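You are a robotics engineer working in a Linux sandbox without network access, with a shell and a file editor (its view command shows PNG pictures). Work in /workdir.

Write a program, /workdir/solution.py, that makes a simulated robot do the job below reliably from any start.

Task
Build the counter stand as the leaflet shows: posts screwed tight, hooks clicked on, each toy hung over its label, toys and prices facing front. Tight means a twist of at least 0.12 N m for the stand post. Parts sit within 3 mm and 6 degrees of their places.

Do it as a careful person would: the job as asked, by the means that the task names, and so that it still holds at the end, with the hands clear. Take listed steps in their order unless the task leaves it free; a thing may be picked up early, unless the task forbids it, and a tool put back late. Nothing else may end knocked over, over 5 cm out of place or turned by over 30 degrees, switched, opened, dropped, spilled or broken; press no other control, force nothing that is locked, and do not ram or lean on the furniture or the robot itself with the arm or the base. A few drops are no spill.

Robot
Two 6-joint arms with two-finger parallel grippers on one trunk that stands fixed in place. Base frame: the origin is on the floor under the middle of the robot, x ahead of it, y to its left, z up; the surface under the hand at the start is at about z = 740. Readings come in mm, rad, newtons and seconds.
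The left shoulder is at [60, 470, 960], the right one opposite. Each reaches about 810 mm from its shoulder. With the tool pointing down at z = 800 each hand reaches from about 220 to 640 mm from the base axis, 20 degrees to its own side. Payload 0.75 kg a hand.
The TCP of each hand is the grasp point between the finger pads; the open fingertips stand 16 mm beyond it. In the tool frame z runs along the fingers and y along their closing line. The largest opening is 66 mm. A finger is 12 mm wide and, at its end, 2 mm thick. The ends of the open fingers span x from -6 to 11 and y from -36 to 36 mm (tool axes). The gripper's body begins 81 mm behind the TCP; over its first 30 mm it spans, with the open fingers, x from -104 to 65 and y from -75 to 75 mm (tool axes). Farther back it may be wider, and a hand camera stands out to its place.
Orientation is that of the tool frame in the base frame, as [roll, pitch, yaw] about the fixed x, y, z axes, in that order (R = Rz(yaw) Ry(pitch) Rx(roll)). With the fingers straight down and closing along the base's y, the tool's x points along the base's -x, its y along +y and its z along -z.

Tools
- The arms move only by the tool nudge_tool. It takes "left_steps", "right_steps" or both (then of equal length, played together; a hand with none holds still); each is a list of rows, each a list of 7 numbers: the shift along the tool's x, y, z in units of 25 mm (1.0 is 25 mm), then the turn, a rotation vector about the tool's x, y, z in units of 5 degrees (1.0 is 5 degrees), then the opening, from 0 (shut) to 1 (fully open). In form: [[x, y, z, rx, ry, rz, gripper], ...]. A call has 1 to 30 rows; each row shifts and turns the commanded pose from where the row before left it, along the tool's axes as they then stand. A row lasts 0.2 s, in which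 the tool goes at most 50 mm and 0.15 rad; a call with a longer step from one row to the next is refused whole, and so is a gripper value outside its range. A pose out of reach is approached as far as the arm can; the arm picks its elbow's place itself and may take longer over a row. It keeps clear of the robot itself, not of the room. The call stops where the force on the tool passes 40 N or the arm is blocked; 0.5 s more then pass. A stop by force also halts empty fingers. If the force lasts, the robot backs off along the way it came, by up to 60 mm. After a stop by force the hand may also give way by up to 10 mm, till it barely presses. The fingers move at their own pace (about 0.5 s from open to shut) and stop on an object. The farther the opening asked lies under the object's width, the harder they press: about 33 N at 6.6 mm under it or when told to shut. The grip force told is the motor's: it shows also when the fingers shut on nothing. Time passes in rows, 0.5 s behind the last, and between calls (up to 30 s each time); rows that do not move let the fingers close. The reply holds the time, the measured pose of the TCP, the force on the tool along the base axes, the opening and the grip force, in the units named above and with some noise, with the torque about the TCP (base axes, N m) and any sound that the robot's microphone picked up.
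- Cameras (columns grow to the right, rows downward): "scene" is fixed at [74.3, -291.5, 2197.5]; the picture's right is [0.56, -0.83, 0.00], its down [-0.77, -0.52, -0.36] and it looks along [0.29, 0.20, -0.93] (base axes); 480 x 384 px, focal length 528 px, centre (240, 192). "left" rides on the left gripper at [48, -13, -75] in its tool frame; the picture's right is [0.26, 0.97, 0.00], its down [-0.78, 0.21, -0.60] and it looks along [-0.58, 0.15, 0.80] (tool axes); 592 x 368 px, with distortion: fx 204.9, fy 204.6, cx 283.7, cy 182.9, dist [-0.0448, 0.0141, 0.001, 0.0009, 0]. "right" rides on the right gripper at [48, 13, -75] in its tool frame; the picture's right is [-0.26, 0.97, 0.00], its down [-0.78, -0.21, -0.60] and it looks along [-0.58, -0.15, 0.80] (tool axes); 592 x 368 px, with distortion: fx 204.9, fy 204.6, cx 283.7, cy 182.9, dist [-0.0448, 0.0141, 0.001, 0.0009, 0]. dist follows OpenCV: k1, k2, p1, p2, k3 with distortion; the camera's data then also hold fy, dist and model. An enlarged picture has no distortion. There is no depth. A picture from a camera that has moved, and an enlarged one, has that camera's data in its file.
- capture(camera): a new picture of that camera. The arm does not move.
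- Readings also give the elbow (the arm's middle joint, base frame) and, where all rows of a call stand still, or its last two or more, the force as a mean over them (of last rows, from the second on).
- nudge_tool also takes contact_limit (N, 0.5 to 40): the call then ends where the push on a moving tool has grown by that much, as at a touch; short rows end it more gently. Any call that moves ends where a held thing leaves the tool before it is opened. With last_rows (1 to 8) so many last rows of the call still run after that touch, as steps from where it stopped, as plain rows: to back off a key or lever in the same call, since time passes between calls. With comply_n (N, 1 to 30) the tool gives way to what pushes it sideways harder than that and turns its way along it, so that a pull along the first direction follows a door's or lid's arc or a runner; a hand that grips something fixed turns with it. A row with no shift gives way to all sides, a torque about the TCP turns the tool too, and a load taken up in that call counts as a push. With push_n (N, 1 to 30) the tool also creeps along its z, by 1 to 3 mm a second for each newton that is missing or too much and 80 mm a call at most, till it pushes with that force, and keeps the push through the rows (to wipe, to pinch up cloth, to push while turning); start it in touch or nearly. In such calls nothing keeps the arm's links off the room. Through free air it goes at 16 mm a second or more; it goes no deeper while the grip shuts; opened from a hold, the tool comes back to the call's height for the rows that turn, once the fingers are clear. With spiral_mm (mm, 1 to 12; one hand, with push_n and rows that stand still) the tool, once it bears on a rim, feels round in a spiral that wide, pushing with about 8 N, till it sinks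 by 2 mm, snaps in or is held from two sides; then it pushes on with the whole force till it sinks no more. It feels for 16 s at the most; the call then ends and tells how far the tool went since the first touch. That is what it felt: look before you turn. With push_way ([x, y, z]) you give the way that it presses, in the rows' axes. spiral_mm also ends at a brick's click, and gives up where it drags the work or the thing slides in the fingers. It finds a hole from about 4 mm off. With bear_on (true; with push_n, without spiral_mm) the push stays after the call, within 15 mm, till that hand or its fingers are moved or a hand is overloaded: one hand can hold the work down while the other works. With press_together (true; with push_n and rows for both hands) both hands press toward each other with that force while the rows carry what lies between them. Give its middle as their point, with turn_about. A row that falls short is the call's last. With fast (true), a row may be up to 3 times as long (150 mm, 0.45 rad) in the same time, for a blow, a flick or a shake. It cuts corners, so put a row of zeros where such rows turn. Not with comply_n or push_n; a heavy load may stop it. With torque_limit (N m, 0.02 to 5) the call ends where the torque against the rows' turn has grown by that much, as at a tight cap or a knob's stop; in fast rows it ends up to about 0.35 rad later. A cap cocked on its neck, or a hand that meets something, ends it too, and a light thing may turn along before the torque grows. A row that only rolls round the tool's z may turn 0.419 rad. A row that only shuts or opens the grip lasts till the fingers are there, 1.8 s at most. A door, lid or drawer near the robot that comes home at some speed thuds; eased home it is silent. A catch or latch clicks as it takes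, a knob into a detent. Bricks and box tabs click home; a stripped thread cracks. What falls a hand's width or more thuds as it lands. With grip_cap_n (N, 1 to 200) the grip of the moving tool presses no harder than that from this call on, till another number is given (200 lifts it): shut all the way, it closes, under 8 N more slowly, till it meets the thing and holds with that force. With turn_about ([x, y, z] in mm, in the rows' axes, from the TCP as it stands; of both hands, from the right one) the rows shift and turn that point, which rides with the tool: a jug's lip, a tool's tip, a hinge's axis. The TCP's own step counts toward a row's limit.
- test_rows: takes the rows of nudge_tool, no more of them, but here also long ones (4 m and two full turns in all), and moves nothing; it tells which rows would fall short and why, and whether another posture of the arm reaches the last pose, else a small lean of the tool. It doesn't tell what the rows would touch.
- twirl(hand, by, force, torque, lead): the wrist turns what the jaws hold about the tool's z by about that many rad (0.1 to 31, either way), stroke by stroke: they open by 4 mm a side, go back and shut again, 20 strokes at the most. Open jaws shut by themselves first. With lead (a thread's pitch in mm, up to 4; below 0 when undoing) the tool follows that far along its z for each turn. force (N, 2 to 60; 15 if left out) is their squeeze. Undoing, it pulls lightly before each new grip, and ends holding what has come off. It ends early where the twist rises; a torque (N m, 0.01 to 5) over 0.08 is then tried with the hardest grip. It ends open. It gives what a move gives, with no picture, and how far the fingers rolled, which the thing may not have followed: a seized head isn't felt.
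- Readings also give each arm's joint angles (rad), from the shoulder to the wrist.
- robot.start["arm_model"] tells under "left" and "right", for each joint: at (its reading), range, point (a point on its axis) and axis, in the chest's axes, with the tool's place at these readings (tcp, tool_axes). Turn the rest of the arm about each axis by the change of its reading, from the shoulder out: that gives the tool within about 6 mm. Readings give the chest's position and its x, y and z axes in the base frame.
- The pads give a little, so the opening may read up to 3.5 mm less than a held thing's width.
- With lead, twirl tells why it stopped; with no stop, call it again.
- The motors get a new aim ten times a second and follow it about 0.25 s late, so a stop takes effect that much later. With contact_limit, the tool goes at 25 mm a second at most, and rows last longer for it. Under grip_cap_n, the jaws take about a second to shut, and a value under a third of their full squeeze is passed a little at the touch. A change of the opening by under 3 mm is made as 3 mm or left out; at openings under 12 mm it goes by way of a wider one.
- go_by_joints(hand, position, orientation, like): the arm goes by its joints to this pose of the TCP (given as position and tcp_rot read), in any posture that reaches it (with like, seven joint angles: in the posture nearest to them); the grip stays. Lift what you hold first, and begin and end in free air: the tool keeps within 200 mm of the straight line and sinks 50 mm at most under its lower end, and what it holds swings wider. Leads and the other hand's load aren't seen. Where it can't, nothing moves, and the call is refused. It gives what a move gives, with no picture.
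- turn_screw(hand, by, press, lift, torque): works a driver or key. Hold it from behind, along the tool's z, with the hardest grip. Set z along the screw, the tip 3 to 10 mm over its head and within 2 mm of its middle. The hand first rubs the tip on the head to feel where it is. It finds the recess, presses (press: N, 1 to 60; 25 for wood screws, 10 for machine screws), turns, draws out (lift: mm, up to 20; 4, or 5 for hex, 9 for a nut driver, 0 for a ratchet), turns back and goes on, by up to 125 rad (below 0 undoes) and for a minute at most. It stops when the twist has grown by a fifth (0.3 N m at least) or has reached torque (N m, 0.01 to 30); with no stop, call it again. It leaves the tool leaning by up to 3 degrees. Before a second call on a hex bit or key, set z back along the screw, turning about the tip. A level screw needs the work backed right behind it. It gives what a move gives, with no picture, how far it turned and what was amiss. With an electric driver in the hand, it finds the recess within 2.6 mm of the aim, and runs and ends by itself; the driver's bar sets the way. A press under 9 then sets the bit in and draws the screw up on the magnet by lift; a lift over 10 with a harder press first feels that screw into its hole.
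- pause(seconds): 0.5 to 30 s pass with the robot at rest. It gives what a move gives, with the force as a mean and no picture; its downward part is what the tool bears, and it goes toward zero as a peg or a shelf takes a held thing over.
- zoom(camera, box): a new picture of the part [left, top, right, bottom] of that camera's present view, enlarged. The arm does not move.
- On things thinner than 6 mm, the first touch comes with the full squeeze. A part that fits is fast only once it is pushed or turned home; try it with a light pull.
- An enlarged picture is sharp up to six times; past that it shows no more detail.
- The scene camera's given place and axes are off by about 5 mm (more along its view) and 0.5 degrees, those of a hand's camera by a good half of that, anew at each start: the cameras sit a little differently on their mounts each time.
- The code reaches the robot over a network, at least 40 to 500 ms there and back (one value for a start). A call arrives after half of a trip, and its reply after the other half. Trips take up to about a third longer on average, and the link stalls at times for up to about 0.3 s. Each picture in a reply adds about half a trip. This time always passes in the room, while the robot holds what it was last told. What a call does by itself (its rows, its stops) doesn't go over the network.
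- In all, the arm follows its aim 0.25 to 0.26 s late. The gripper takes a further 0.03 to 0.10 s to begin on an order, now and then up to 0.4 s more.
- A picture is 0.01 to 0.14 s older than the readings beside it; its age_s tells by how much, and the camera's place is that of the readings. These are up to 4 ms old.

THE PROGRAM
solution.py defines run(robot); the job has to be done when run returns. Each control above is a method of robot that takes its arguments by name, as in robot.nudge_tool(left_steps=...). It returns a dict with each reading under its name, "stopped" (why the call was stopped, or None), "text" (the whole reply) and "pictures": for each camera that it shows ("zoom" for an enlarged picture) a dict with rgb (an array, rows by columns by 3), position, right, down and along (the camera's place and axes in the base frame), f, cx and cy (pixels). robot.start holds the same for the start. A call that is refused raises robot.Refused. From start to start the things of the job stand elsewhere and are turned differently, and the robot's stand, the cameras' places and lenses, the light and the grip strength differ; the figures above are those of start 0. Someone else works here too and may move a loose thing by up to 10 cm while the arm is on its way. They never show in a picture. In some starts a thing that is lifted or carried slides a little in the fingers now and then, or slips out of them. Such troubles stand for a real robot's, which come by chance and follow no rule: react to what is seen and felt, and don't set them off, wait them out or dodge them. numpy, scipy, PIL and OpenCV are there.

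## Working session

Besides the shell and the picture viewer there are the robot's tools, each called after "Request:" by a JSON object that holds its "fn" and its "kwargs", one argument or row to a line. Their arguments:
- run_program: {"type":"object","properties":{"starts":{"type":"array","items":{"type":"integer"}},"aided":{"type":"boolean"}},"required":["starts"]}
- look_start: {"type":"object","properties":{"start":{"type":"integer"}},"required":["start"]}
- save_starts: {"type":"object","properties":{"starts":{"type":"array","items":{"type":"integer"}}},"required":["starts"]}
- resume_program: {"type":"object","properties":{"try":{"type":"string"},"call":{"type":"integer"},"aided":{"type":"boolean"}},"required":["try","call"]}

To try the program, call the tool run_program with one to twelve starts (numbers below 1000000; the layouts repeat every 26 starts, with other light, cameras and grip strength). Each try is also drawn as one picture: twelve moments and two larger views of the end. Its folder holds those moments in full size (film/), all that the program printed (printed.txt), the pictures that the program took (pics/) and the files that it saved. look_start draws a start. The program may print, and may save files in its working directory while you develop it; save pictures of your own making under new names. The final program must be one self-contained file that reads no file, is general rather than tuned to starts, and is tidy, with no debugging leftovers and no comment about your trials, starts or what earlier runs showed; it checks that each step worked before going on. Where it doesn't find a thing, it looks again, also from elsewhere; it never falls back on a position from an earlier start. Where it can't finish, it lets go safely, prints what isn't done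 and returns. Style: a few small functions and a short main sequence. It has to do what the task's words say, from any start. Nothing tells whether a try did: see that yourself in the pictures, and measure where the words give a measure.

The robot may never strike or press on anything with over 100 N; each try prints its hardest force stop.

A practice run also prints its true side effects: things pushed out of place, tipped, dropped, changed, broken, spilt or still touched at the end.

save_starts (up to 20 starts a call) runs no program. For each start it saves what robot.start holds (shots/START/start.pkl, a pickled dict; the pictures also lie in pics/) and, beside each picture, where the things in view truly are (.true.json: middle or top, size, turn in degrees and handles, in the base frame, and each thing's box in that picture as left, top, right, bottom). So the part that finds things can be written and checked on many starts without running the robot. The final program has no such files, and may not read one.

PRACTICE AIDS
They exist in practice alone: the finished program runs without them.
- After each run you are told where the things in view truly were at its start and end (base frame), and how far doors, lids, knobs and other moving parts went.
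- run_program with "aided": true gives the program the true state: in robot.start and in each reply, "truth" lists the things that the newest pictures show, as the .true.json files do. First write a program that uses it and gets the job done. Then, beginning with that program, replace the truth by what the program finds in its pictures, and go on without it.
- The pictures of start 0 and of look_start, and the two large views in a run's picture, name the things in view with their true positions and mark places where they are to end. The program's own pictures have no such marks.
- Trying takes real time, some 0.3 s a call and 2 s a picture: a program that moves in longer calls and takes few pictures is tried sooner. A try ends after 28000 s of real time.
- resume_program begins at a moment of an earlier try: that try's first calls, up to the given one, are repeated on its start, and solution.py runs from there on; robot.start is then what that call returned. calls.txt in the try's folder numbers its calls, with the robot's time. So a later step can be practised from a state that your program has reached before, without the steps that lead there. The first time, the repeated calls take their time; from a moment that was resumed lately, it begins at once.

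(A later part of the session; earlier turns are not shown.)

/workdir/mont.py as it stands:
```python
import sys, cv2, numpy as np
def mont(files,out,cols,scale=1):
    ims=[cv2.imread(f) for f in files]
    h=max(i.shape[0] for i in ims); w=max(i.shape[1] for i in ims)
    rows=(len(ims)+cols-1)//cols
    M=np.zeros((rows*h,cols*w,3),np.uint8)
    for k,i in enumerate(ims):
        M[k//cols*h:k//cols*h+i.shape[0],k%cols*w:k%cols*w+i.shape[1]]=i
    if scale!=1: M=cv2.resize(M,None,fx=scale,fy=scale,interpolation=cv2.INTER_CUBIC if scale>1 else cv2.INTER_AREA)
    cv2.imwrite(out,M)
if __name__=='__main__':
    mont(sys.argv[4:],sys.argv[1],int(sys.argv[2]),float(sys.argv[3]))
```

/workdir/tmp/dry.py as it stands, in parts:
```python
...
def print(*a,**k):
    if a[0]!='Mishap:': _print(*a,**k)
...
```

```bash
cd /workdir && ./lg 042_start71 'CONFIRM|TOW|ASIDE|MISHAP|BODY|MISSING|DOWN|INSTALL|CRASH' 150 | head -120
```

```text
25 CONFIRM base True [526.8 63.89 752.52]
62 CONFIRM leaflet True [751.21 -326.41 869.05]
68 CONFIRM header True [254.83 69.81 774.04]
70 CONFIRM bar False [392.62 2.27 767.49]
73 CONFIRM rack False [597.92 355.36 753]
79 CONFIRM rack True [539.31 -300.13 760.75]
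82 CONFIRM rack False [339.88 364.94 750]
86 CONFIRM post True [601.32 312.72 863.86]
88 CONFIRM post False [610.26 391.93 861.71]
90 CONFIRM toy card False [477.97 531.38 778.82]
92 CONFIRM toy card False [462.82 311.89 776.76]
95 CONFIRM toy card False [743.51 -119.96 794.4]
98 CONFIRM toy card False [274.2 501.92 761.45]
100 CONFIRM toy card False [594.71 337.98 749.73]
104 CONFIRM toy card False [709.48 -118.95 794.75]
106 CONFIRM toy card False [775.4 -99.05 794.65]
111 CONFIRM toy card False [492.26 541.66 784.72]
116 CONFIRM price holder True [310.67 -147.78 753.34]
120 CONFIRM price holder True [382.91 -264.16 753.37]
124 CONFIRM price holder True [317.62 1.83 753.86]
128 CONFIRM price holder True [314.9 -392.33 753.36]
132 CONFIRM hook True [524.12 -272.92 779.24]
136 CONFIRM hook True [519.76 -318.43 779.91]
142 CONFIRM hook False [512.07 -462.11 768.27]
146 CONFIRM bar False [392.66 2.36 767.58]
148 CONFIRM bar False [396.78 112.25 761.84]
156 CONFIRM bar False [839.11 -143.65 749.02]
161 CONFIRM bar False [195.03 521.11 763.37]
163 CONFIRM bar False [516.07 294.53 775.09]
165 CONFIRM bar False [252.73 63.97 760.68]
167 CONFIRM bar False [216.04 257.63 751.43]
169 CONFIRM bar False [195.15 457.11 764.65]
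175 CONFIRM bar True [638.83 -289.06 766.3]
179 CONFIRM rack False [597.92 355.34 753]
183 CONFIRM rack True [345.61 309.12 753]
188 CONFIRM rack True [341.92 288.88 750.03]
190 CONFIRM post False [609.96 391.65 862.2]
192 CONFIRM post False [587.95 317.93 861.58]
194 CONFIRM toy card False [477.88 531.64 775.74]
196 CONFIRM toy card False [462.84 311.92 776.67]
200 CONFIRM toy card False [743.5 -119.96 794.41]
203 CONFIRM toy card False [274.2 501.92 761.46]
205 CONFIRM toy card False [595.65 338.88 746.77]
211 CONFIRM toy card False [714.16 -125.62 784.11]
213 CONFIRM toy card False [775.43 -99.06 794.59]
217 CONFIRM toy card False [626.52 347.39 793.37]
223 CONFIRM toy card False [495.96 543 787.08]
227 CONFIRM toy card False [460.57 253.05 774.88]
229 CONFIRM toy card False [256.36 432.55 732.98]
236 CONFIRM toy card False [564.47 -194.82 777.13]
239 CONFIRM toy card False [446.64 324.9 766]
243 CONFIRM toy card False [800.29 -124.76 794.67]
247 CONFIRM toy card False [260.92 530.81 777.32]
254 CONFIRM toy card False [489.57 -475.05 740.22]
258 CONFIRM hook True [513.65 -458.64 763.98]
261 CONFIRM hook False [405.26 141.85 763.18]
263 CONFIRM hook False [634.85 416.79 764.72]
268 CONFIRM hook True [571.93 -196.87 766.01]
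278 CONFIRM toy card True [456.49 237.85 753.56]
283 CONFIRM toy card True [249.7 340.54 754.43]
287 CONFIRM toy card True [268.08 427.07 754.34]
289 CONFIRM toy card False [253.66 134.57 790.64]
295 CONFIRM toy card False [253.03 114.05 793.18]
301 CONFIRM toy card False [538.98 287.6 759.01]
303 CONFIRM toy card False [258.29 72.1 792.94]
305 CONFIRM toy card False [289.75 260.7 761.76]
307 CONFIRM toy card False [290.17 270.84 787.72]
313 CONFIRM toy card False [252.16 71.58 794.77]
325 CONFIRM toy card False [264.29 -49.18 762.95]
328 CONFIRM toy card False [249.78 27.4 788.75]
334 CONFIRM toy card False [241.8 70.62 806.77]
341 CONFIRM toy card False [231.91 -32.45 822.57]
344 CONFIRM toy card False [271.27 11.72 787.22]
351 CONFIRM toy card False [255.9 -50.75 790.43]
358 CONFIRM toy card False [241.6 13.49 807.57]
364 CONFIRM toy card False [260.15 84.2 804.13]
371 CONFIRM toy card False [238.11 -27.69 813.85]
375 CONFIRM toy card False [271.28 11.53 787.16]
384 CONFIRM toy card True [472.71 455.29 753.88]
401 CONFIRM post True [580.94 242.73 864.25]
401 BADBODY blue toy card [481.0, 499.0, 751.0] toy card [-8 -82 2.] tilt 90 0 dyaw 0
401 BODY display hook [520.0, -351.0, 782.0] hook [1 -3 -3.] tilt 3 -1 dyaw 0
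401 BODY display hook [525.0, -305.0, 782.0] hook [0 -3 -3.] tilt 3 0 dyaw 1
401 BODY display hook [573.0, -234.0, 766.0] hook [1 -1 -0.] tilt 10 2 dyaw 0
401 BADBODY green toy card [259.0, 384.0, 754.0] toy card [11 4 -0.] tilt 98 2 dyaw -84
401 BADBODY header sign [260.0, 41.0, 770.0] header [-11 -6 1.] tilt 0 0 dyaw -179
401 BADBODY hook bar [394.0, -28.0, 765.0] price holder [-76 -5 -12.] tilt 0 3 dyaw 163
401 BADBODY pink toy card [278.0, 470.0, 754.0] toy card [-8 -82 -0.] tilt 100 0 dyaw 0
401 BODY price ticket holder [314.0, -182.0, 753.0] price holder [-1 -3 -0.] tilt 0 1 dyaw 1
401 BODY price ticket holder [316.0, -424.0, 753.0] price holder [0 -4 -0.] tilt 0 1 dyaw 0
401 BODY price ticket holder [320.0, -31.0, 753.0] price holder [-2 -2 0.] tilt 0 3 dyaw 1
401 BODY price ticket holder [385.0, -298.0, 753.0] price holder [0 -2 -0.] tilt 0 1 dyaw 1
401 BODY stand base [531.0, 7.0, 752.0] base [0 0 0.] tilt 0 0 dyaw 0
401 BADBODY stand post [587.0, 286.0, 864.0] post [15 -9 0.] tilt 0 1 dyaw 108
401 BADBODY stand post [609.0, 359.0, 864.0] post [-7 -82 0.] tilt 0 1 dyaw 108
401 BADBODY yellow toy card [465.0, 281.0, 751.0] toy card [-6 -82 2.] tilt 90 0 dyaw 1
401 MISSING []
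401 ASIDE post [602.49 315.48 864.82]
410 DOWN post 425 -14.7 45 [461 624 741.] [0 0 1.]
418 ASIDE post [580.81 242.85 864.59]
428 DOWN post 262 -14.6 45 [388 615 741.] [0 0 1.]
437 ASIDE toy card [473.04 455.85 753.65]
444 MISHAP the toy card is not where it was [24.9, 66.1]
447 ASIDE toy card [473.03 455.83 753.65]
466 CONFIRM toy card False [467.3 616.63 760.48]
468 CONFIRM toy card False [461.73 319.28 776]
471 CONFIRM toy card False [705.67 -107.42 794.43]
474 CONFIRM toy card False [270.93 507.04 760.69]
481 CONFIRM toy card False [275.17 -47.86 798.6]
487 CONFIRM toy card False [239.93 -65.67 815.44]
494 CONFIRM toy card False [250.86 119.1 821.46]
496 CONFIRM toy card False [242.78 185.5 793.86]
498 CONFIRM toy card False [591.4 350.57 747.55]
504 CONFIRM toy card False [245.27 -3.55 819.46]
507 CONFIRM toy card False [271 80.57 793.45]
509 CONFIRM toy card False [467.91 617.43 778.72]
512 CONFIRM toy card False [461.59 319.27 756.96]
516 CONFIRM toy card False [705.91 -108.87 794.3]
520 CONFIRM toy card False [269.06 516.76 772.58]
527 CONFIRM toy card False [243.88 -60.44 826.31]
```

```bash
cd /workdir && ./lg 042_start71 '.' 190 0 58 | grep -v move; python mont.py tmp/m.png 3 0.8 $(ls runs/042_start71/fits/00[0-5]*.jpg | head -12)
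```

```text
21 CAND base 0.89 [0.94 0.6] [527 14 752.]
23 fit l_base ok 0.85 sur 22.3 inno [57.2 5.1 10.5 3.2 4.5 3.2] at [528.7 60.5 752.5]
25 fit l_base ok 0.72 sur 1.4 inno [-4.9 -1.4 0 -0.6 1.1 -0.8] at [526.8 63.9 752.5]
25 CONFIRM base True [526.8 63.89 752.52]
27 fit l_base ok 0.62 sur 2.3 inno [-1.3 -2.7 2.3 -0.1 0.4 0] at [527.7 66.2 752.5]
29 fit l_base ok 0.66 sur 1.1 inno [2.2 0.9 -0.5 0.2 0 0.1] at [528.9 66.2 752.5]
32 fit l_base ok 0.60 sur 2.2 inno [0.4 -3.3 0.4 -0.5 0.3 0.1] at [529 67.9 752.5]
33 fit l_fingertips ok 0.84 sur 1.4 inno [0.5 -1 -1.8 -0.2 0.1 0.3] at [449.1 259.1 1067.1]
36 fit r_base ok 0.81 sur 15.2 inno [-60.5 -14 0.1 -1.4 0.5 1] at [526 49.4 752.5]
38 fit r_base ok 0.92 sur 4.1 inno [5.4 2.7 3.7 -0.8 -1.1 0.6] at [524.5 46.2 752.5]
40 fit r_base ok 0.87 sur 2.5 inno [1.6 -3.6 0.6 -0.3 -0.7 0.2] at [525.6 45.7 752.5]
41 fit r_fingertips ok 0.74 sur 2.0 inno [0.3 2.8 -0.1 0.1 0 -0.1] at [470.5 -159.3 1063]
43 fit s_base ok 0.93 sur 5.0 inno [-30 -0.8 0.7 0.4 0.6 -0.4] at [529.9 37.8 752.5]
58 CAND leaflet 0.59 [0.61 0.22] [752 -323 869.]
```

View /workdir/tmp/m.png

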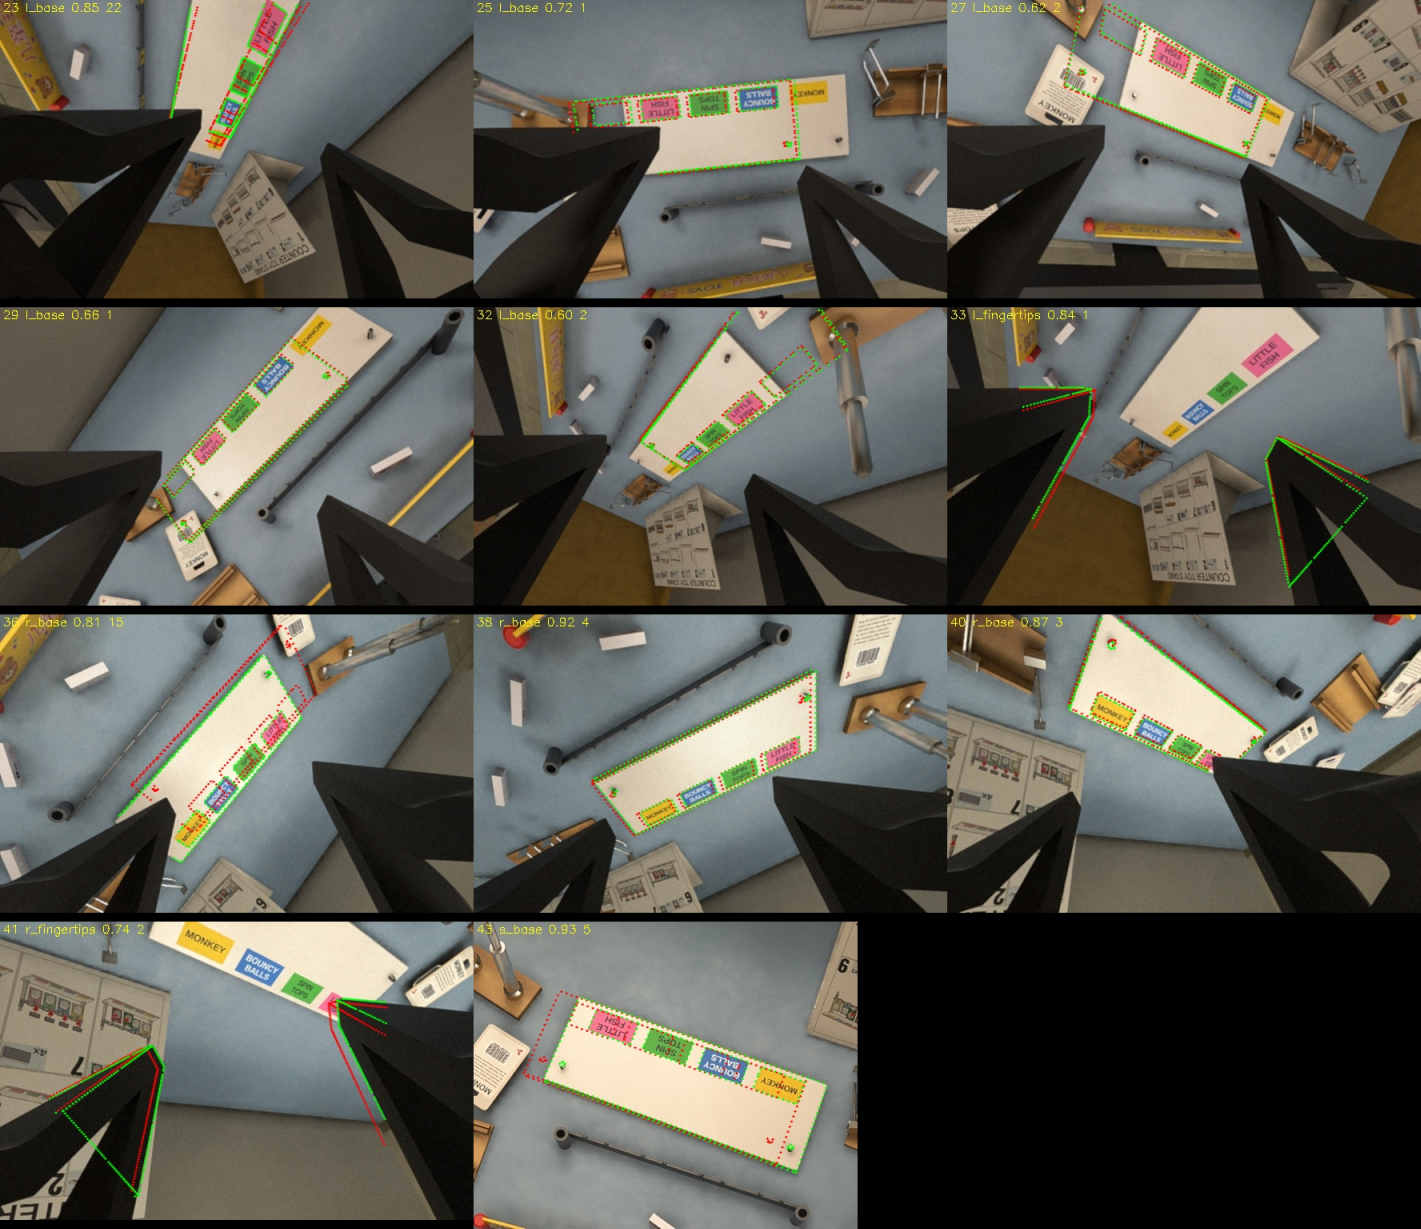

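View /workdir/runs/042_start71/plan21.jpg

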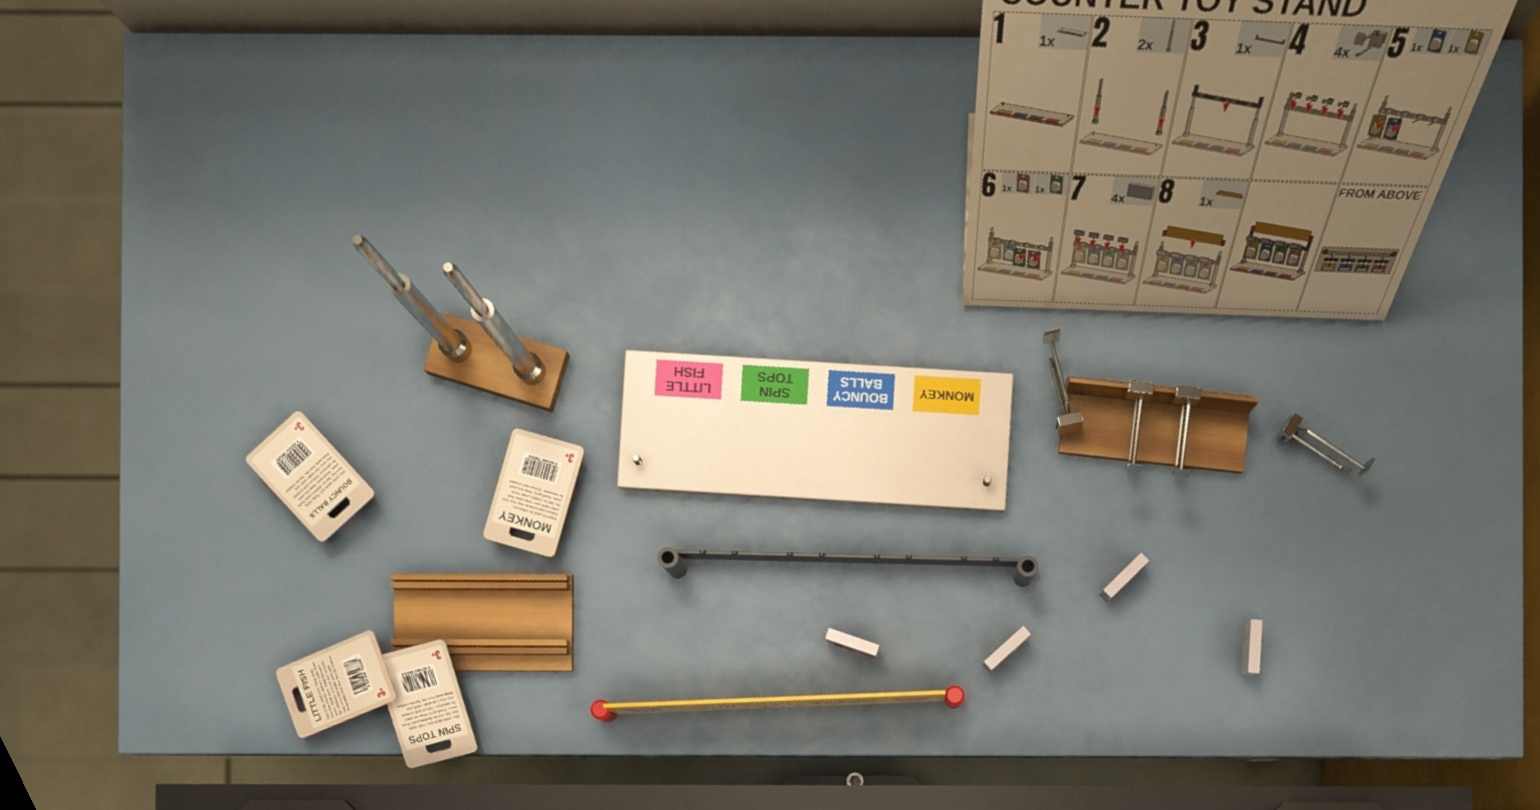

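```bash
cd /workdir && for s in 64 47; do echo == $s; cat runs/042_start$s/printed.txt; ./lg 042_start$s 'CONFIRM.*True|TOW|ASIDE|MISHAP|BADBODY|MISSING|DOWN|INSTALL|CRASH|PULL|PICK' 150 ; done
```

```text
== 64
Mishap: the toy card is not where it was
The stand is built.
25 CONFIRM base True [546.04 60.74 752.56]
62 CONFIRM leaflet True [707.82 -347.45 869.04]
68 CONFIRM header True [219.35 103.9 770.96]
72 CONFIRM bar True [288.86 48.26 767.32]
77 CONFIRM rack True [488.16 414.39 753]
82 CONFIRM rack True [493.5 -294.91 760.77]
87 CONFIRM rack True [245.53 397.76 750]
91 CONFIRM post True [491.63 376.5 864.95]
95 CONFIRM post True [481.4 451.19 864.64]
99 CONFIRM toy card True [537.85 274.22 753.36]
103 CONFIRM toy card True [432.02 334.6 752.89]
107 CONFIRM toy card True [329.35 446.57 752.85]
111 CONFIRM toy card True [241.78 520.86 756.33]
116 CONFIRM price holder True [327.47 -219.13 753.32]
120 CONFIRM price holder True [447.36 -151.76 753.23]
124 CONFIRM price holder True [366.71 -114.73 753.26]
128 CONFIRM price holder True [245.85 -211.14 753.57]
133 CONFIRM hook True [475.67 -226.78 778.73]
145 CONFIRM hook True [472.99 -398.6 767.13]
153 CONFIRM hook True [478.29 -272.45 778.99]
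157 CONFIRM hook True [479.27 -319.34 780.06]
157 MISSING []
157 ASIDE toy card [538.07 274.14 753.28]
157 PICK toy card 0 4 0 18 3.0 37 [-34.5 0 50.5] [1 0 -0.]
168 DOWN toy card 147 -9.5 45 [574 583 780.] [-0.21 0.89 0.41]
201 CONFIRM toy card True [557.31 590.36 754.51]
201 ASIDE toy card [432.17 334.48 752.93]
201 PICK toy card 0 5 0 98 3.7 63 [35.12 0 33.18] [-0.97 0 0.26]
211 DOWN toy card 89 -9.8 45 [389 591 773.] [0.45 0.89 0.08]
219 TOW [10, 10, 10, 14, 10, 10, 12] 17 -7.5 [543.88 60.36] -18
231 TOWED 7 158 [494.25 183.55] -38 [495.78 177.45] -37
232 TOW [21, 23, 27, 25, 27, 27, 6] 11 -3.5 [499.61 176.66] -37
248 TOWED 6 127 [435.8 136.78] -59 [440.02 139.72] -57
249 TOW [2, 6, 2, 6, 8, 2, 8] 7 -7.4 [435.77 134.39] -55
261 TOWED 7 150 [516.29 90.87] -79 [513.94 91.39] -78
291 INSTALL post 0 0
291 PICK post 0 0 15 6 1.2 184 [-6.24 0 50.1] [0.82 0 -0.57]
433 INSTALL post 1 0
433 PICK post 0 0 16 12 6.8 245 [-6.99 0 118.82] [0.94 0 -0.34]
658 INSTALL bar 2 0
658 PICK bar 1 0 0 7 9.8 118 [-48.2 -11.75 18.79] [0.34 0 -0.94]
723 INSTALL hook 3 0
723 PICK hook 1 0 0 98 9.9 255 [3.64 -26.5 20.58] [-0.38 0 -0.92]
783 INSTALL hook 4 0
783 PICK hook 1 0 0 58 8.9 336 [-1.92 -21.21 16.44] [0.29 -0.64 -0.71]
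844 INSTALL hook 5 0
844 PICK hook 1 0 0 116 7.1 284 [7.16 -29.96 18.96] [-0.66 0.34 -0.66]
893 INSTALL hook 6 0
893 PICK hook 1 0 0 116 3.3 412 [7.16 -29.96 18.96] [-0.66 0.34 -0.66]
941 INSTALL toy card 7 0
941 PICK toy card 0 5 0 9 4.1 56 [-31.58 0 54.3] [0.26 0 -0.97]
983 INSTALL toy card 8 0
983 PICK toy card 0 0 0 100 11.1 152 [35.11 0 30.78] [-0.87 0 0.5]
989 MISHAP the toy card is not where it was [14.6, 65.9]
992 INSTALL toy card 8 1
1013 CONFIRM toy card True [382.31 599.41 753.6]
1013 PICK toy card 0 6 0 8 6.0 129 [-24.82 0 56.12] [0.26 0 -0.97]
1095 INSTALL toy card 10 0
1095 PICK toy card 0 6 0 8 6.1 56 [-24.82 0 56.12] [0.26 0 -0.97]
1109 PULL [52.2 3.22 -45.76 -61.77 -65.79 -63.82 inf inf inf inf inf inf inf inf inf inf]
1181 INSTALL toy card 9 0
1181 PICK toy card 0 4 0 40 8.7 76 [-40.5 0 -45.5] [1 0 -0.]
1240 INSTALL price holder 11 0
1240 PICK price holder 1 0 0 65 8.2 254 [4.92 0 24.76] [-0.17 0 -0.98]
1289 INSTALL price holder 12 0
1289 PICK price holder 1 0 0 65 8.5 223 [4.92 0 24.76] [-0.17 0 -0.98]
1337 INSTALL price holder 13 0
1337 PICK price holder 0 0 0 55 2.7 285 [-2.78 0 25.76] [0.64 0 -0.77]
1370 INSTALL price holder 14 0
1370 PICK price holder 1 0 0 147 4.4 55 [0 -10.72 24.33] [0 0.64 -0.77]
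1405 INSTALL header 15 0
1405 PICK header 0 0 0 40 8.1 152 [48.36 0 51.97] [-0.53 0 -0.85]
== 47
Mishap: stopped in row 6 (right hand): the held thing left the tool; the commanded pose is now the measured one
Mishap: the toy card is not where it was
The stand is built.
24 CONFIRM base True [539.89 -56.48 752.54]
62 CONFIRM leaflet True [793.21 -416.36 869.04]
66 CONFIRM header True [332.99 -53.49 771.42]
70 CONFIRM bar True [421.03 -54.42 767.2]
75 CONFIRM rack True [595.83 271.51 753.01]
80 CONFIRM rack True [582.24 -391.1 760.75]
85 CONFIRM rack True [401.3 279.75 750.01]
89 CONFIRM post True [594.64 233.42 865.39]
93 CONFIRM post True [594.12 308.7 866.96]
97 CONFIRM toy card True [695.23 225.37 753.63]
101 CONFIRM toy card True [468.46 415.17 753]
105 CONFIRM toy card True [396.73 422.84 753.21]
109 CONFIRM toy card True [281.13 201.53 751.66]
114 CONFIRM price holder True [464.6 -454.35 753.26]
118 CONFIRM price holder True [641.35 -232.95 753.16]
122 CONFIRM price holder True [340.17 -294.34 753.51]
126 CONFIRM price holder True [403.24 -367.23 753.01]
130 CONFIRM hook True [567.21 -322.54 779.99]
134 CONFIRM hook True [567.13 -368.07 780.42]
138 CONFIRM hook True [567.16 -413.77 780.77]
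142 CONFIRM hook True [614.38 -531.43 762.8]
142 MISSING []
169 INSTALL post 0 0
169 PICK post 0 0 14 7 1.8 126 [-2.22 0 55.83] [0.82 0 -0.57]
324 INSTALL post 1 0
324 PICK post 0 0 15 16 7.1 222 [0 0 125.44] [0.64 0 -0.77]
486 INSTALL bar 2 0
486 PICK bar 1 0 0 45 9.6 93 [41.62 -11.75 21.18] [-0.34 0 -0.94]
553 INSTALL hook 3 0
553 PICK hook 1 0 0 98 10.2 110 [3.64 -26.5 20.58] [-0.38 0 -0.92]
621 INSTALL hook 4 0
621 PICK hook 1 0 0 100 4.7 159 [3.87 -29.96 21.15] [-0.36 0.34 -0.87]
671 INSTALL hook 5 0
671 PICK hook 1 0 0 100 3.0 241 [3.87 -29.96 21.15] [-0.36 0.34 -0.87]
715 INSTALL hook 6 0
715 PICK hook 1 0 0 89 4.8 106 [0 -52.5 21.3] [0 0 -1.]
725 MISHAP stopped in row 6 (right hand): the held thing left the tool; the commanded pose is now the measured one [65.9, 0.0]
729 INSTALL hook 6 1
749 CONFIRM hook True [624.64 -539.42 762.85]
749 PICK hook 1 1 0 89 7.3 97 [0 -52.5 21.3] [0 0 -1.]
800 INSTALL toy card 7 0
800 PICK toy card 0 5 0 74 13.3 12 [27.22 0 56.11] [-0.5 0 -0.87]
877 INSTALL toy card 9 0
877 PICK toy card 0 4 0 115 10.2 70 [29.34 0 -60.05] [-0.26 0 0.97]
889 PULL [104.19 81.21 43.2 14.19 -18.84 -50.84 -60.79 -61.45 -18.73 26.82 55.57 63.43 73.28 82.18 102.15 105.16]
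937 INSTALL toy card 10 0
937 PICK toy card 0 3 0 124 10.6 32 [43.5 0 -1.5] [-1 0 -0.]
991 INSTALL toy card 8 0
991 PICK toy card 0 5 0 5 8.4 113 [-27.18 0 56.12] [-0.26 0 -0.97]
1000 MISHAP the toy card is not where it was [26.9, 14.4]
1002 INSTALL toy card 8 1
1022 CONFIRM toy card True [408.68 453.6 752.76]
1022 PICK toy card 0 3 0 7 7.7 157 [-29.5 0 55.5] [0 0 -1.]
1075 INSTALL price holder 11 0
1075 PICK price holder 1 0 0 60 8.3 229 [-4.92 0 24.76] [0.17 0 -0.98]
1123 INSTALL price holder 12 0
1123 PICK price holder 1 0 0 12 22.5 4 [-23.14 0 21.26] [0.64 0 -0.77]
1208 INSTALL price holder 13 0
1208 PICK price holder 1 0 0 68 3.5 193 [1.22 0 26.11] [-0.5 0 -0.87]
1238 INSTALL price holder 14 0
1238 PICK price holder 1 0 0 62 1.9 241 [-3.5 0 25.5] [0 0 -1.]
1266 TOW [27, 27] 2 -0.5 [539.89 -57.72] -90
1280 TOWED 2 50 [517.77 -69.14] -98 [517.09 -67.55] -99
1281 INSTALL header 15 0
1281 PICK header 1 0 1 42 5.4 156 [54.27 0 47.52] [-0.67 0 -0.74]
```

View /workdir/runs/042_start47/film.png

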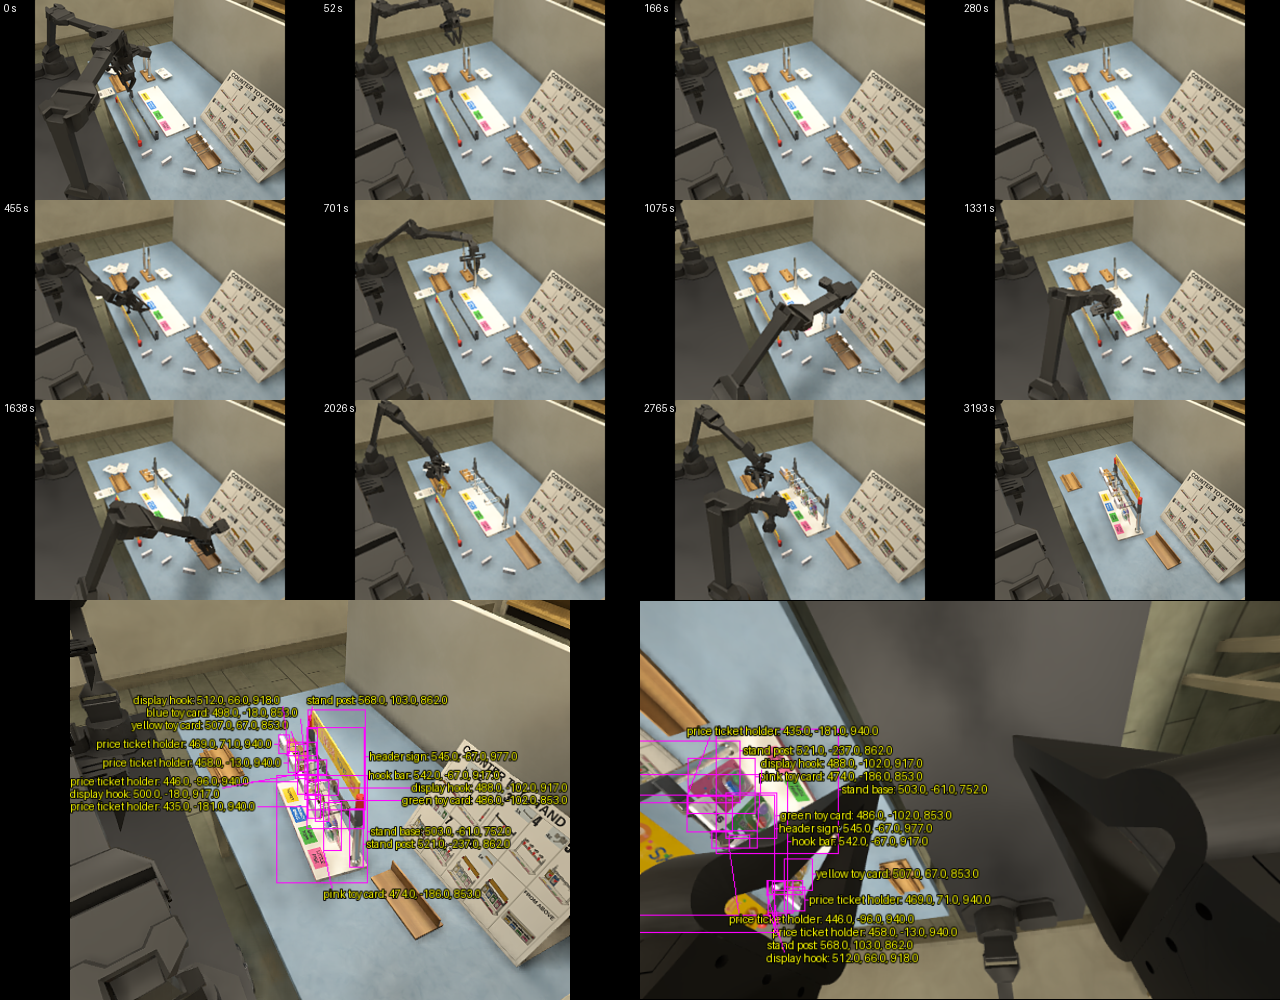

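```bash
cd /workdir && ./lg 042_start47 '.' 170 877 895; ./lg 042_start47 '.' 170 937 952; python mont.py tmp/m.png 3 0.8 $(ls runs/042_start47/fits/*.jpg | awk -F/ '{n=substr($4,1,4)+0; if ((n>=877&&n<=889)||(n>=937&&n<=950)||(n>=991&&n<=1000)) print}' | head -12); ls runs/042_start47/plan*.jpg
```

```text
877 fit r_hook ok 0.68 sur 5.4 inno [-2.2 -0.9 0.1 0 -0.1 0.1] at [531.2 69.6 919.3]
877 PRINT toy card 0 [0.54 0.01 0 0] [0.54 -0.51 0.3 -0.34]
877 fit r_toy_card ok 0.79 sur 2.2 inno [0.9 0.1 1.5 -0.1 -2.3 -0.1] at [527.3 69.6 854.6]
877 SITS toy card ([[-0.2, -1.4, 0.3]], [1.7, -2.8, 0.2])
877 CHECKPOINT 877
877 INSTALL toy card 9 0
877 PICK toy card 0 4 0 115 10.2 70 [29.34 0 -60.05] [-0.26 0 0.97]
878 move r 2 7.5s tcp [39.6 -249.2 1120.6] miss [0 0.7 1.2] dq [-0.4 6.4 -9.1 -0.1 8 -3.3] F [0.3 -1.1 -0.9] w 65.9
881 move l 3 11.4s tcp [373.7 519.9 795.8] miss [-1.3 -2.9 2.6] dq [0.8 -9.1 16.4 -14.5 1.9 14.5] F [0.5 0.4 -1.5] w 24.6
882 move l 2 2.0s tcp [375.9 522.3 793.4] miss [0.3 -1.3 0.4] dq [-0.5 0.1 4.5 -9.5 1.1 8.2] F [-0.4 0.5 -0.3] w 24.6
883 PRINT toy card 0 [0.5 0.62 0.41 0.37] [0.62 0 0.15 0]
883 fit l_toy_card ok 0.84 sur 0.7 inno [0.6 0.1 1 -0.2 0.1 0.2] at [397.8 423.4 753.3]
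884 move l 4 3.2s tcp [384.2 499.8 778.6] miss [0.4 -2.5 0.9] dq [-6.5 -1.2 1.2 -3.3 3.2 0.1] F [-0.3 -0.8 -0.3] w 24.6
885 move l 2 2.0s tcp [384.3 502.9 777.2] miss [0.5 0.6 -0.5] dq [1 3.9 -4.4 1 2.7 -2.5] F [0.8 0.1 -2.5] w 24.6
886 PRINT toy card 0 [0.39 0.4 0.19 0.12] [0.4 0 0.15 0]
886 fit l_toy_card ok 0.81 sur 0.1 inno [-0.3 0 0 0 0 0] at [397.8 423.4 753.3]
887 move l 3 3.1s tcp [389 489.6 767.2] miss [0.4 1.3 -0.4] dq [3.6 1.3 0 -3.9 -1.4 -0.1] F [-1.2 0.3 -1.1] w 24.6
888 move l 5 2.4s tcp [396.3 473.4 794] miss [1.9 0.2 1.6] dq [-1.8 -4.5 -1.6 -4.2 -0.3 4.3] F [-1.2 0.7 1.1] w 24.6
889 GRIP toy card 1.6 3.5 27.1
889 PULL [104.19 81.21 43.2 14.19 -18.84 -50.84 -60.79 -61.45 -18.73 26.82 55.57 63.43 73.28 82.18 102.15 105.16]
890 move l 9 3.9s tcp [329.8 502.4 808.6] miss [2.5 0.7 3.6] dq [0.6 -8.3 -2.3 -6.3 9.1 -1.5] F [1.1 -0.2 2.1] w 2.0
891 move l 6 2.5s tcp [329.9 503.3 849.8] miss [0.1 0.9 1.2] dq [0 -5.1 -3.5 6.7 2.1 -4.7] F [0.8 0.2 0.4] w 0.0
891 SEAT inf
891 HANDOVER toy card 6.7 [18 23 23 23 23 23 23 23 23 23 23 23.] [27.22 0 56.11] [-0.5 0 -0.87]
892 move l 3 6.4s tcp [380 146.1 921.2] miss [1.2 0 -0.8] dq [0.1 2.3 -9.1 9.3 -1.6 -10.1] F [-1.6 1.7 -0.3] w 0.0
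893 move r 2 4.8s tcp [304.4 73 978.5] miss [2 -1.4 2.9] dq [-3.1 -5.4 0.9 -2.2 1.6 0.2] F [-0.9 -1.2 -1.2] w 65.9
894 PRINT toy card 0 [0.56 0.77 0.57 0.54] [0.77 0.01 0.18 0.01]
894 fit r_toy_card ok 0.94 sur 0.2 inno [-3.8 0.4 -2.1 0.1 -2 -0.4] at [350.5 94.2 890.4]
895 fit l_toy_card ok 0.72 sur 4.5 inno [-1.8 -1 -0.6 -0.3 0 -0.6] at [350.1 93.8 889.7]
937 fit r_hook ok 0.80 sur 3.8 inno [-0.7 -0.6 -1.2 -0.1 0.2 -0.1] at [531.7 -14.7 919.2]
937 fit r_toy_card ok 0.73 sur 0.8 inno [0.2 0.3 -0.6 0.1 0.1 -0.2] at [529.7 -14.1 855.1]
937 SITS toy card ([[-0.5, 0.3, 0.8]], [2.5, -2.1, 0.5])
937 CHECKPOINT 937
937 INSTALL toy card 10 0
937 PICK toy card 0 3 0 124 10.6 32 [43.5 0 -1.5] [-1 0 -0.]
938 move r 3 7.8s tcp [39.5 -247.9 1121.6] miss [-0.5 2.1 2.1] dq [-0.2 6.2 -12 1.5 2.4 -0.2] F [0.7 0.3 1.1] w 14.4
940 move l 3 5.8s tcp [279.7 280 791.6] miss [2.4 -1.1 -0.8] dq [-8.8 -0.2 -1.4 -20.8 -7.3 9.8] F [-0.3 -0.3 -2.8] w 24.2
941 PRINT toy card 0 [0.74 0.74 0.83 0.67] [0.83 0 0.12 0]
941 fit l_toy_card ok 0.76 sur 0.9 inno [-0.3 -0.5 0.7 0 -0.1 -0.3] at [282.4 202.9 751.4]
942 move l 4 3.4s tcp [279.4 259.8 776.5] miss [0.6 0.2 -0.1] dq [-2 -2.7 2.4 -9.1 -4.3 5.6] F [-1.6 -0.1 -1.6] w 24.2
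943 PRINT toy card 0 [0.72 0.76 0.85 0.61] [0.85 0 0.12 0]
943 fit l_toy_card ok 0.75 sur 0.2 inno [-0.2 -0.2 0.1 0 0 -0.1] at [282.5 202.8 751.3]
944 move l 3 3.0s tcp [279 243.9 766.1] miss [-0.5 -0.9 0] dq [-6 -0.4 2.5 -10.9 0 7.3] F [-1.2 0.5 -1.7] w 24.2
945 move l 5 2.5s tcp [282.3 226.5 793.1] miss [2.9 0.2 2] dq [2.5 -7.4 0.1 -7.4 -1.1 5.9] F [0 0.5 2] w 24.2
946 GRIP toy card 1.6 0.4 27.3
947 move l 6 2.6s tcp [282.8 226.5 833.8] miss [0.6 0.6 -0.1] dq [1.1 -0.9 1.7 -5.3 -2.2 4.1] F [0.5 0 0.1] w 0.0
947 SEAT inf
947 HANDOVER toy card 5.2 [16 17 24 24 24 24 24 24 24 24 25 24.] [24.82 0 56.12] [-0.26 0 -0.97]
948 move l 3 6.6s tcp [309.8 -49.7 917.3] miss [5.8 2.2 -0.9] dq [7.5 2.5 -7.5 19.2 0.9 -8.4] F [-1.1 0.6 -0.5] w 0.0
949 move r 2 3.8s tcp [250.9 -97.4 992.2] miss [-1.1 -2.1 -2.5] dq [1.1 -1.9 9.8 -0.7 -1.3 -2.9] F [-0.7 -0.9 -1.5] w 14.4
951 PRINT toy card 0 [0.54 0.52 0.73 0.45] [0.73 0.03 0.18 0.03]
951 fit r_toy_card ok 0.92 sur 0.3 inno [-0.2 0.6 -2.4 0.2 -0.6 0] at [308.5 -79.2 883.9]
952 fit l_toy_card ok 0.79 sur 1.3 inno [-0.3 -0.5 -0.6 0.1 0 0.4] at [308.8 -79.8 883.4]
runs/042_start47/plan1017.jpg
runs/042_start47/plan20.jpg
runs/042_start47/plan58.jpg
runs/042_start47/plan744.jpg
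```

View /workdir/tmp/m.png

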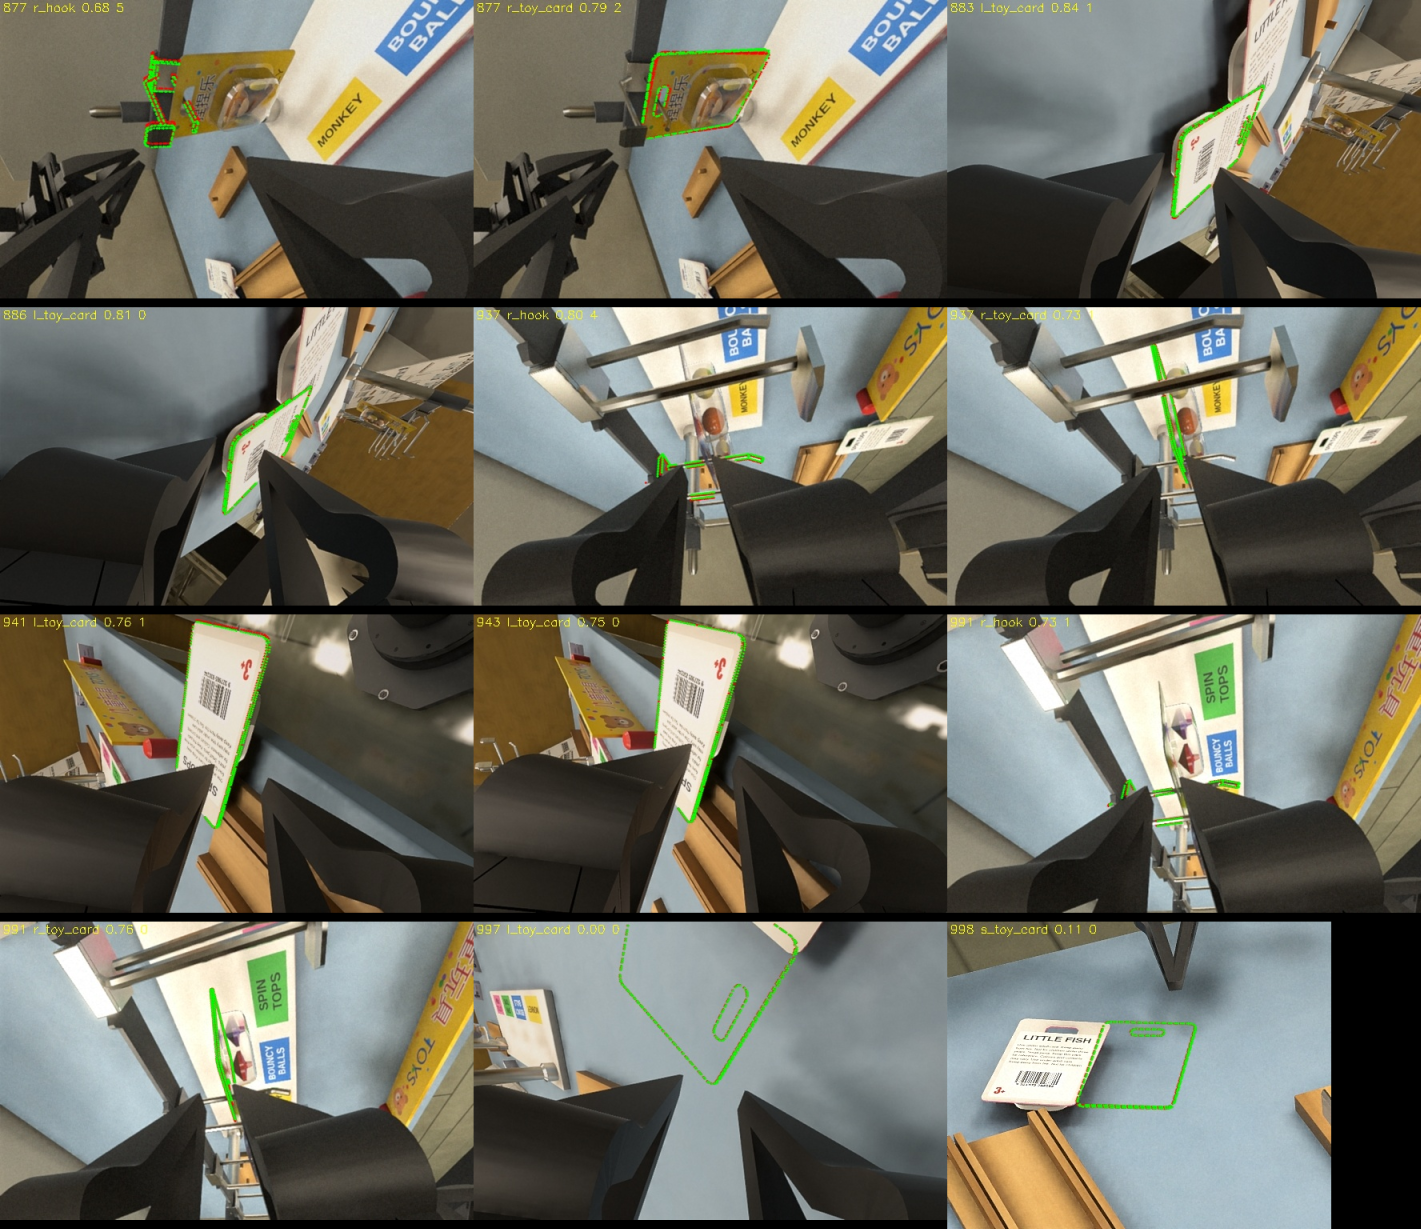

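```bash
cd /workdir && python - <<'E'
import cv2,numpy as np,glob
ims=[]
for f in ['042_start47/plan58','042_start47/plan1017','042_start64/plan58','042_start64/plan1008']:
    g=glob.glob('runs/'+f[:-1]+'?.jpg'); print(g)
    im=cv2.imread(g[0]); ims.append(cv2.resize(im[380:800,180:700],None,fx=1.4,fy=1.4))
cv2.imwrite('tmp/m.png',np.vstack([np.hstack(ims[:2]),np.hstack(ims[2:])]))
E
python mont.py tmp/m2.png 3 0.8 $(ls runs/042_start47/fits/*.jpg | awk -F/ '{n=substr($4,1,4)+0; if ((n>=98&&n<=105)||(n>=81&&n<=85)) print}' | head -12) $(ls runs/042_start64/fits/*.jpg | awk -F/ '{n=substr($4,1,4)+0; if ((n>=104&&n<=111)||(n>=1096&&n<=1109)) print}' | head -12); ./lg 042_start64 '.' 170 1095 1113;  ./lg 042_start64 '.' 170 1181 1198
```

```text
['runs/042_start47/plan58.jpg']
['runs/042_start47/plan1017.jpg']
['runs/042_start64/plan57.jpg']
['runs/042_start64/plan1007.jpg']
1095 fit r_hook ok 0.57 sur 0.2 inno [-0.2 0 0 -0.1 0 -0.1] at [502.8 130.3 918.7]
1095 PRINT toy card 0 [0.22 0.52 0 0.02] [0.52 -0.45 0.19 -0.22]
1095 fit r_toy_card ok 0.88 sur 8.2 inno [-3.7 0.1 -0.7 -0.3 1.9 -0.2] at [501.3 129.1 854]
1095 SITS toy card ([[1.2, 1.0, 0.3]], [1.2, 0.4, 0.7])
1095 CHECKPOINT 1095
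1095 INSTALL toy card 10 0
1095 PICK toy card 0 6 0 8 6.1 56 [-24.82 0 56.12] [0.26 0 -0.97]
1096 move r 2 5.8s tcp [43.1 -249.8 1118.5] miss [2.5 0.2 -1.6] dq [-7.2 3.9 2.4 -4.7 1.5 -15.5] F [-0.2 -0.1 -0.3] w 65.9
1099 move l 4 11.2s tcp [255.5 614.8 789.2] miss [-0.7 0.1 0.1] dq [3 0.5 0.8 0.1 1.3 4.3] F [0.7 1.1 -2.1] w 27.5
1100 PRINT toy card 0 [0.53 0.51 0.7 0.43] [0.7 0.07 0.15 0.07]
1100 fit l_toy_card ok 0.75 sur 0.3 inno [0.5 -0.2 -0.3 0 0.1 0.3] at [241.9 520 755.7]
1101 move l 4 2.4s tcp [254.6 592.9 774.5] miss [-1 -0.9 1] dq [0.8 -5.7 6.6 0.2 -1.7 1.2] F [-0.6 0.1 0.3] w 27.5
1102 PRINT toy card 0 [0.53 0.51 0.71 0.44] [0.71 0.07 0.14 0.07]
1102 fit l_toy_card ok 0.77 sur 0.2 inno [0.4 0 -0.3 0 0 0.1] at [241.7 519.8 755.7]
1103 move l 3 2.2s tcp [254.3 582.7 764.6] miss [-0.4 3.6 1.7] dq [9.3 -5.5 -4.3 4.3 5.5 0.8] F [-0.8 2.8 4.1] w 27.0
1104 move l 2 1.6s tcp [254.3 582.8 764.5] miss [-0.4 3.7 1.7] dq [10.7 -5.4 -3.6 2.8 4.5 0.7] F [-0.3 4.2 5.2] w 26.9
1105 move l 2 1.7s tcp [254.4 582.8 764.4] miss [-0.3 3.7 1.5] dq [10.4 -4.3 -4.6 2.9 5.6 -0.3] F [-1.2 4.1 5.6] w 26.9
1106 move l 2 1.6s tcp [254.3 582.7 764.5] miss [-0.4 3.6 1.6] dq [10.9 -4.9 -3.5 2.3 5 3.4] F [-2.1 5.3 7.3] w 27.0
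1107 move l 2 1.7s tcp [254.4 582.8 764.3] miss [-0.3 3.7 1.5] dq [11.3 -5.6 -2.4 1.1 2.5 -3.3] F [0.1 6.6 8.1] w 26.7
1108 move l 5 2.3s tcp [253 558.1 795.7] miss [0.5 -1.3 -0.1] dq [-5.5 -4 4.6 -2.4 -6.6 -2.2] F [0.4 -0.3 -0.1] w 27.5
1109 GRIP toy card 1.6 5.8 24.5
1109 PULL [52.2 3.22 -45.76 -61.77 -65.79 -63.82 inf inf inf inf inf inf inf inf inf inf]
1110 move l 9 3.5s tcp [255.4 628.6 808.2] miss [2.2 -3.1 0.7] dq [-7.6 9.1 -4.9 -8.7 14.9 -3.5] F [1.3 1.9 3.8] w 2.9
1111 move l 6 2.3s tcp [254.7 627.4 846.6] miss [-0.7 -1.1 -1.7] dq [-1.5 2.9 3.7 1.8 -4.6 3.5] F [0.1 0.7 -0.7] w 0.6
1111 SEAT 1.2
1113 move l 4 11.9s tcp [445 50.7 912.3] miss [-3.9 -4 -4.7] dq [-9.1 10.5 -4.3 -2.4 2 -5.2] F [-1.4 2.2 -0.5] w 0.6
1181 fit r_hook ok 0.60 sur 0.4 inno [-0.4 -0.1 0 -0.1 0 -0.1] at [523.4 47.9 918.6]
1181 PRINT toy card 0 [0.12 0.03 0.47 0.02] [0.47 -0.41 0.16 -0.3]
1181 fit r_toy_card ok 0.91 sur 1.6 inno [0.3 -0.4 1.2 -0.2 -0.4 0] at [520.2 46.9 853.9]
1181 SITS toy card ([[-1.1, -0.3, 0.2]], [1.3, -1.9, -0.5])
1181 CHECKPOINT 1181
1181 INSTALL toy card 9 0
1181 PICK toy card 0 4 0 40 8.7 76 [-40.5 0 -45.5] [1 0 -0.]
1183 move r 2 8.9s tcp [42.9 -250.9 1118.8] miss [3.1 -0.6 -0.9] dq [-8.4 1.1 2.1 -6.2 3.9 -2.8] F [-0.8 -0.8 -0.5] w 65.9
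1186 move l 3 12.6s tcp [368.6 526.2 794] miss [0.5 0.7 0.1] dq [1.8 1.3 -2 -1.4 1.6 1.5] F [-0.4 0.2 -0.1] w 24.6
1187 PRINT toy card 0 [0.4 0.5 0.43 0.61] [0.61 0.02 0.11 0.02]
1187 fit l_toy_card ok 0.69 sur 9.8 inno [4.4 0.1 0.4 -0.4 1.1 -0.4] at [330.1 442.7 752.7]
1188 move l 5 2.5s tcp [369.3 500.9 777.9] miss [-0.4 0.2 -0.5] dq [4.1 4.1 1.2 -5.4 2.9 10.4] F [-0.8 0.1 -0.4] w 24.6
1189 PRINT toy card 0 [0.35 0.46 0.39 0.51] [0.51 0.01 0.15 0.01]
1189 fit l_toy_card ok 0.74 sur 2.2 inno [0.9 -0.2 0.2 -0.1 0.4 -0.1] at [330 442.2 752.6]
1190 move l 3 2.3s tcp [370.7 485.7 768.6] miss [-0.2 -0.1 0.8] dq [1.7 -1.9 3 -3.3 1.2 8] F [-0.2 0 -1.6] w 24.6
1191 move l 5 2.1s tcp [373 467.8 793.7] miss [0.5 -0.2 0.3] dq [-2.1 -2.9 0.8 -0.4 -3.3 -2] F [-1 -1.8 0.3] w 24.6
1192 GRIP toy card 1.6 0.6 23.9
1193 move l 6 2.3s tcp [373.6 467.6 834.8] miss [0.3 0.6 -0.8] dq [0.5 1.9 -1.7 1.5 -2.1 2.5] F [-0.1 -0.6 -0.5] w 0.2
1193 SEAT inf
1193 HANDOVER toy card 5.2 [16 16 16 17 16 17 17 17 17 17 18 18.] [29.54 0 55.49] [-0.71 0 -0.71]
1194 move l 4 6.2s tcp [342.3 113.6 891.3] miss [0.6 -0.6 0.3] dq [1.2 1.9 -5.8 6.1 0.5 -5.1] F [-0.1 0 -0.7] w 0.2
1195 move r 2 5.5s tcp [321.2 -0.4 978.7] miss [-1.9 1.9 0.1] dq [5.5 6 -12 -6 10.1 20.1] F [0.4 0.1 -0.3] w 65.9
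1196 PRINT toy card 0 [0.52 0.57 0.5 0.69] [0.69 0.05 0.14 0.06]
1196 fit r_toy_card ok 0.84 sur 0.8 inno [-5.9 -0.3 4.3 0.3 -5.8 -1.2] at [299 72.7 905.3]
1197 fit l_toy_card ok 0.87 sur 0.7 inno [0.2 0.5 0.8 -0.1 0 0.1] at [299.2 72.9 905.5]
```

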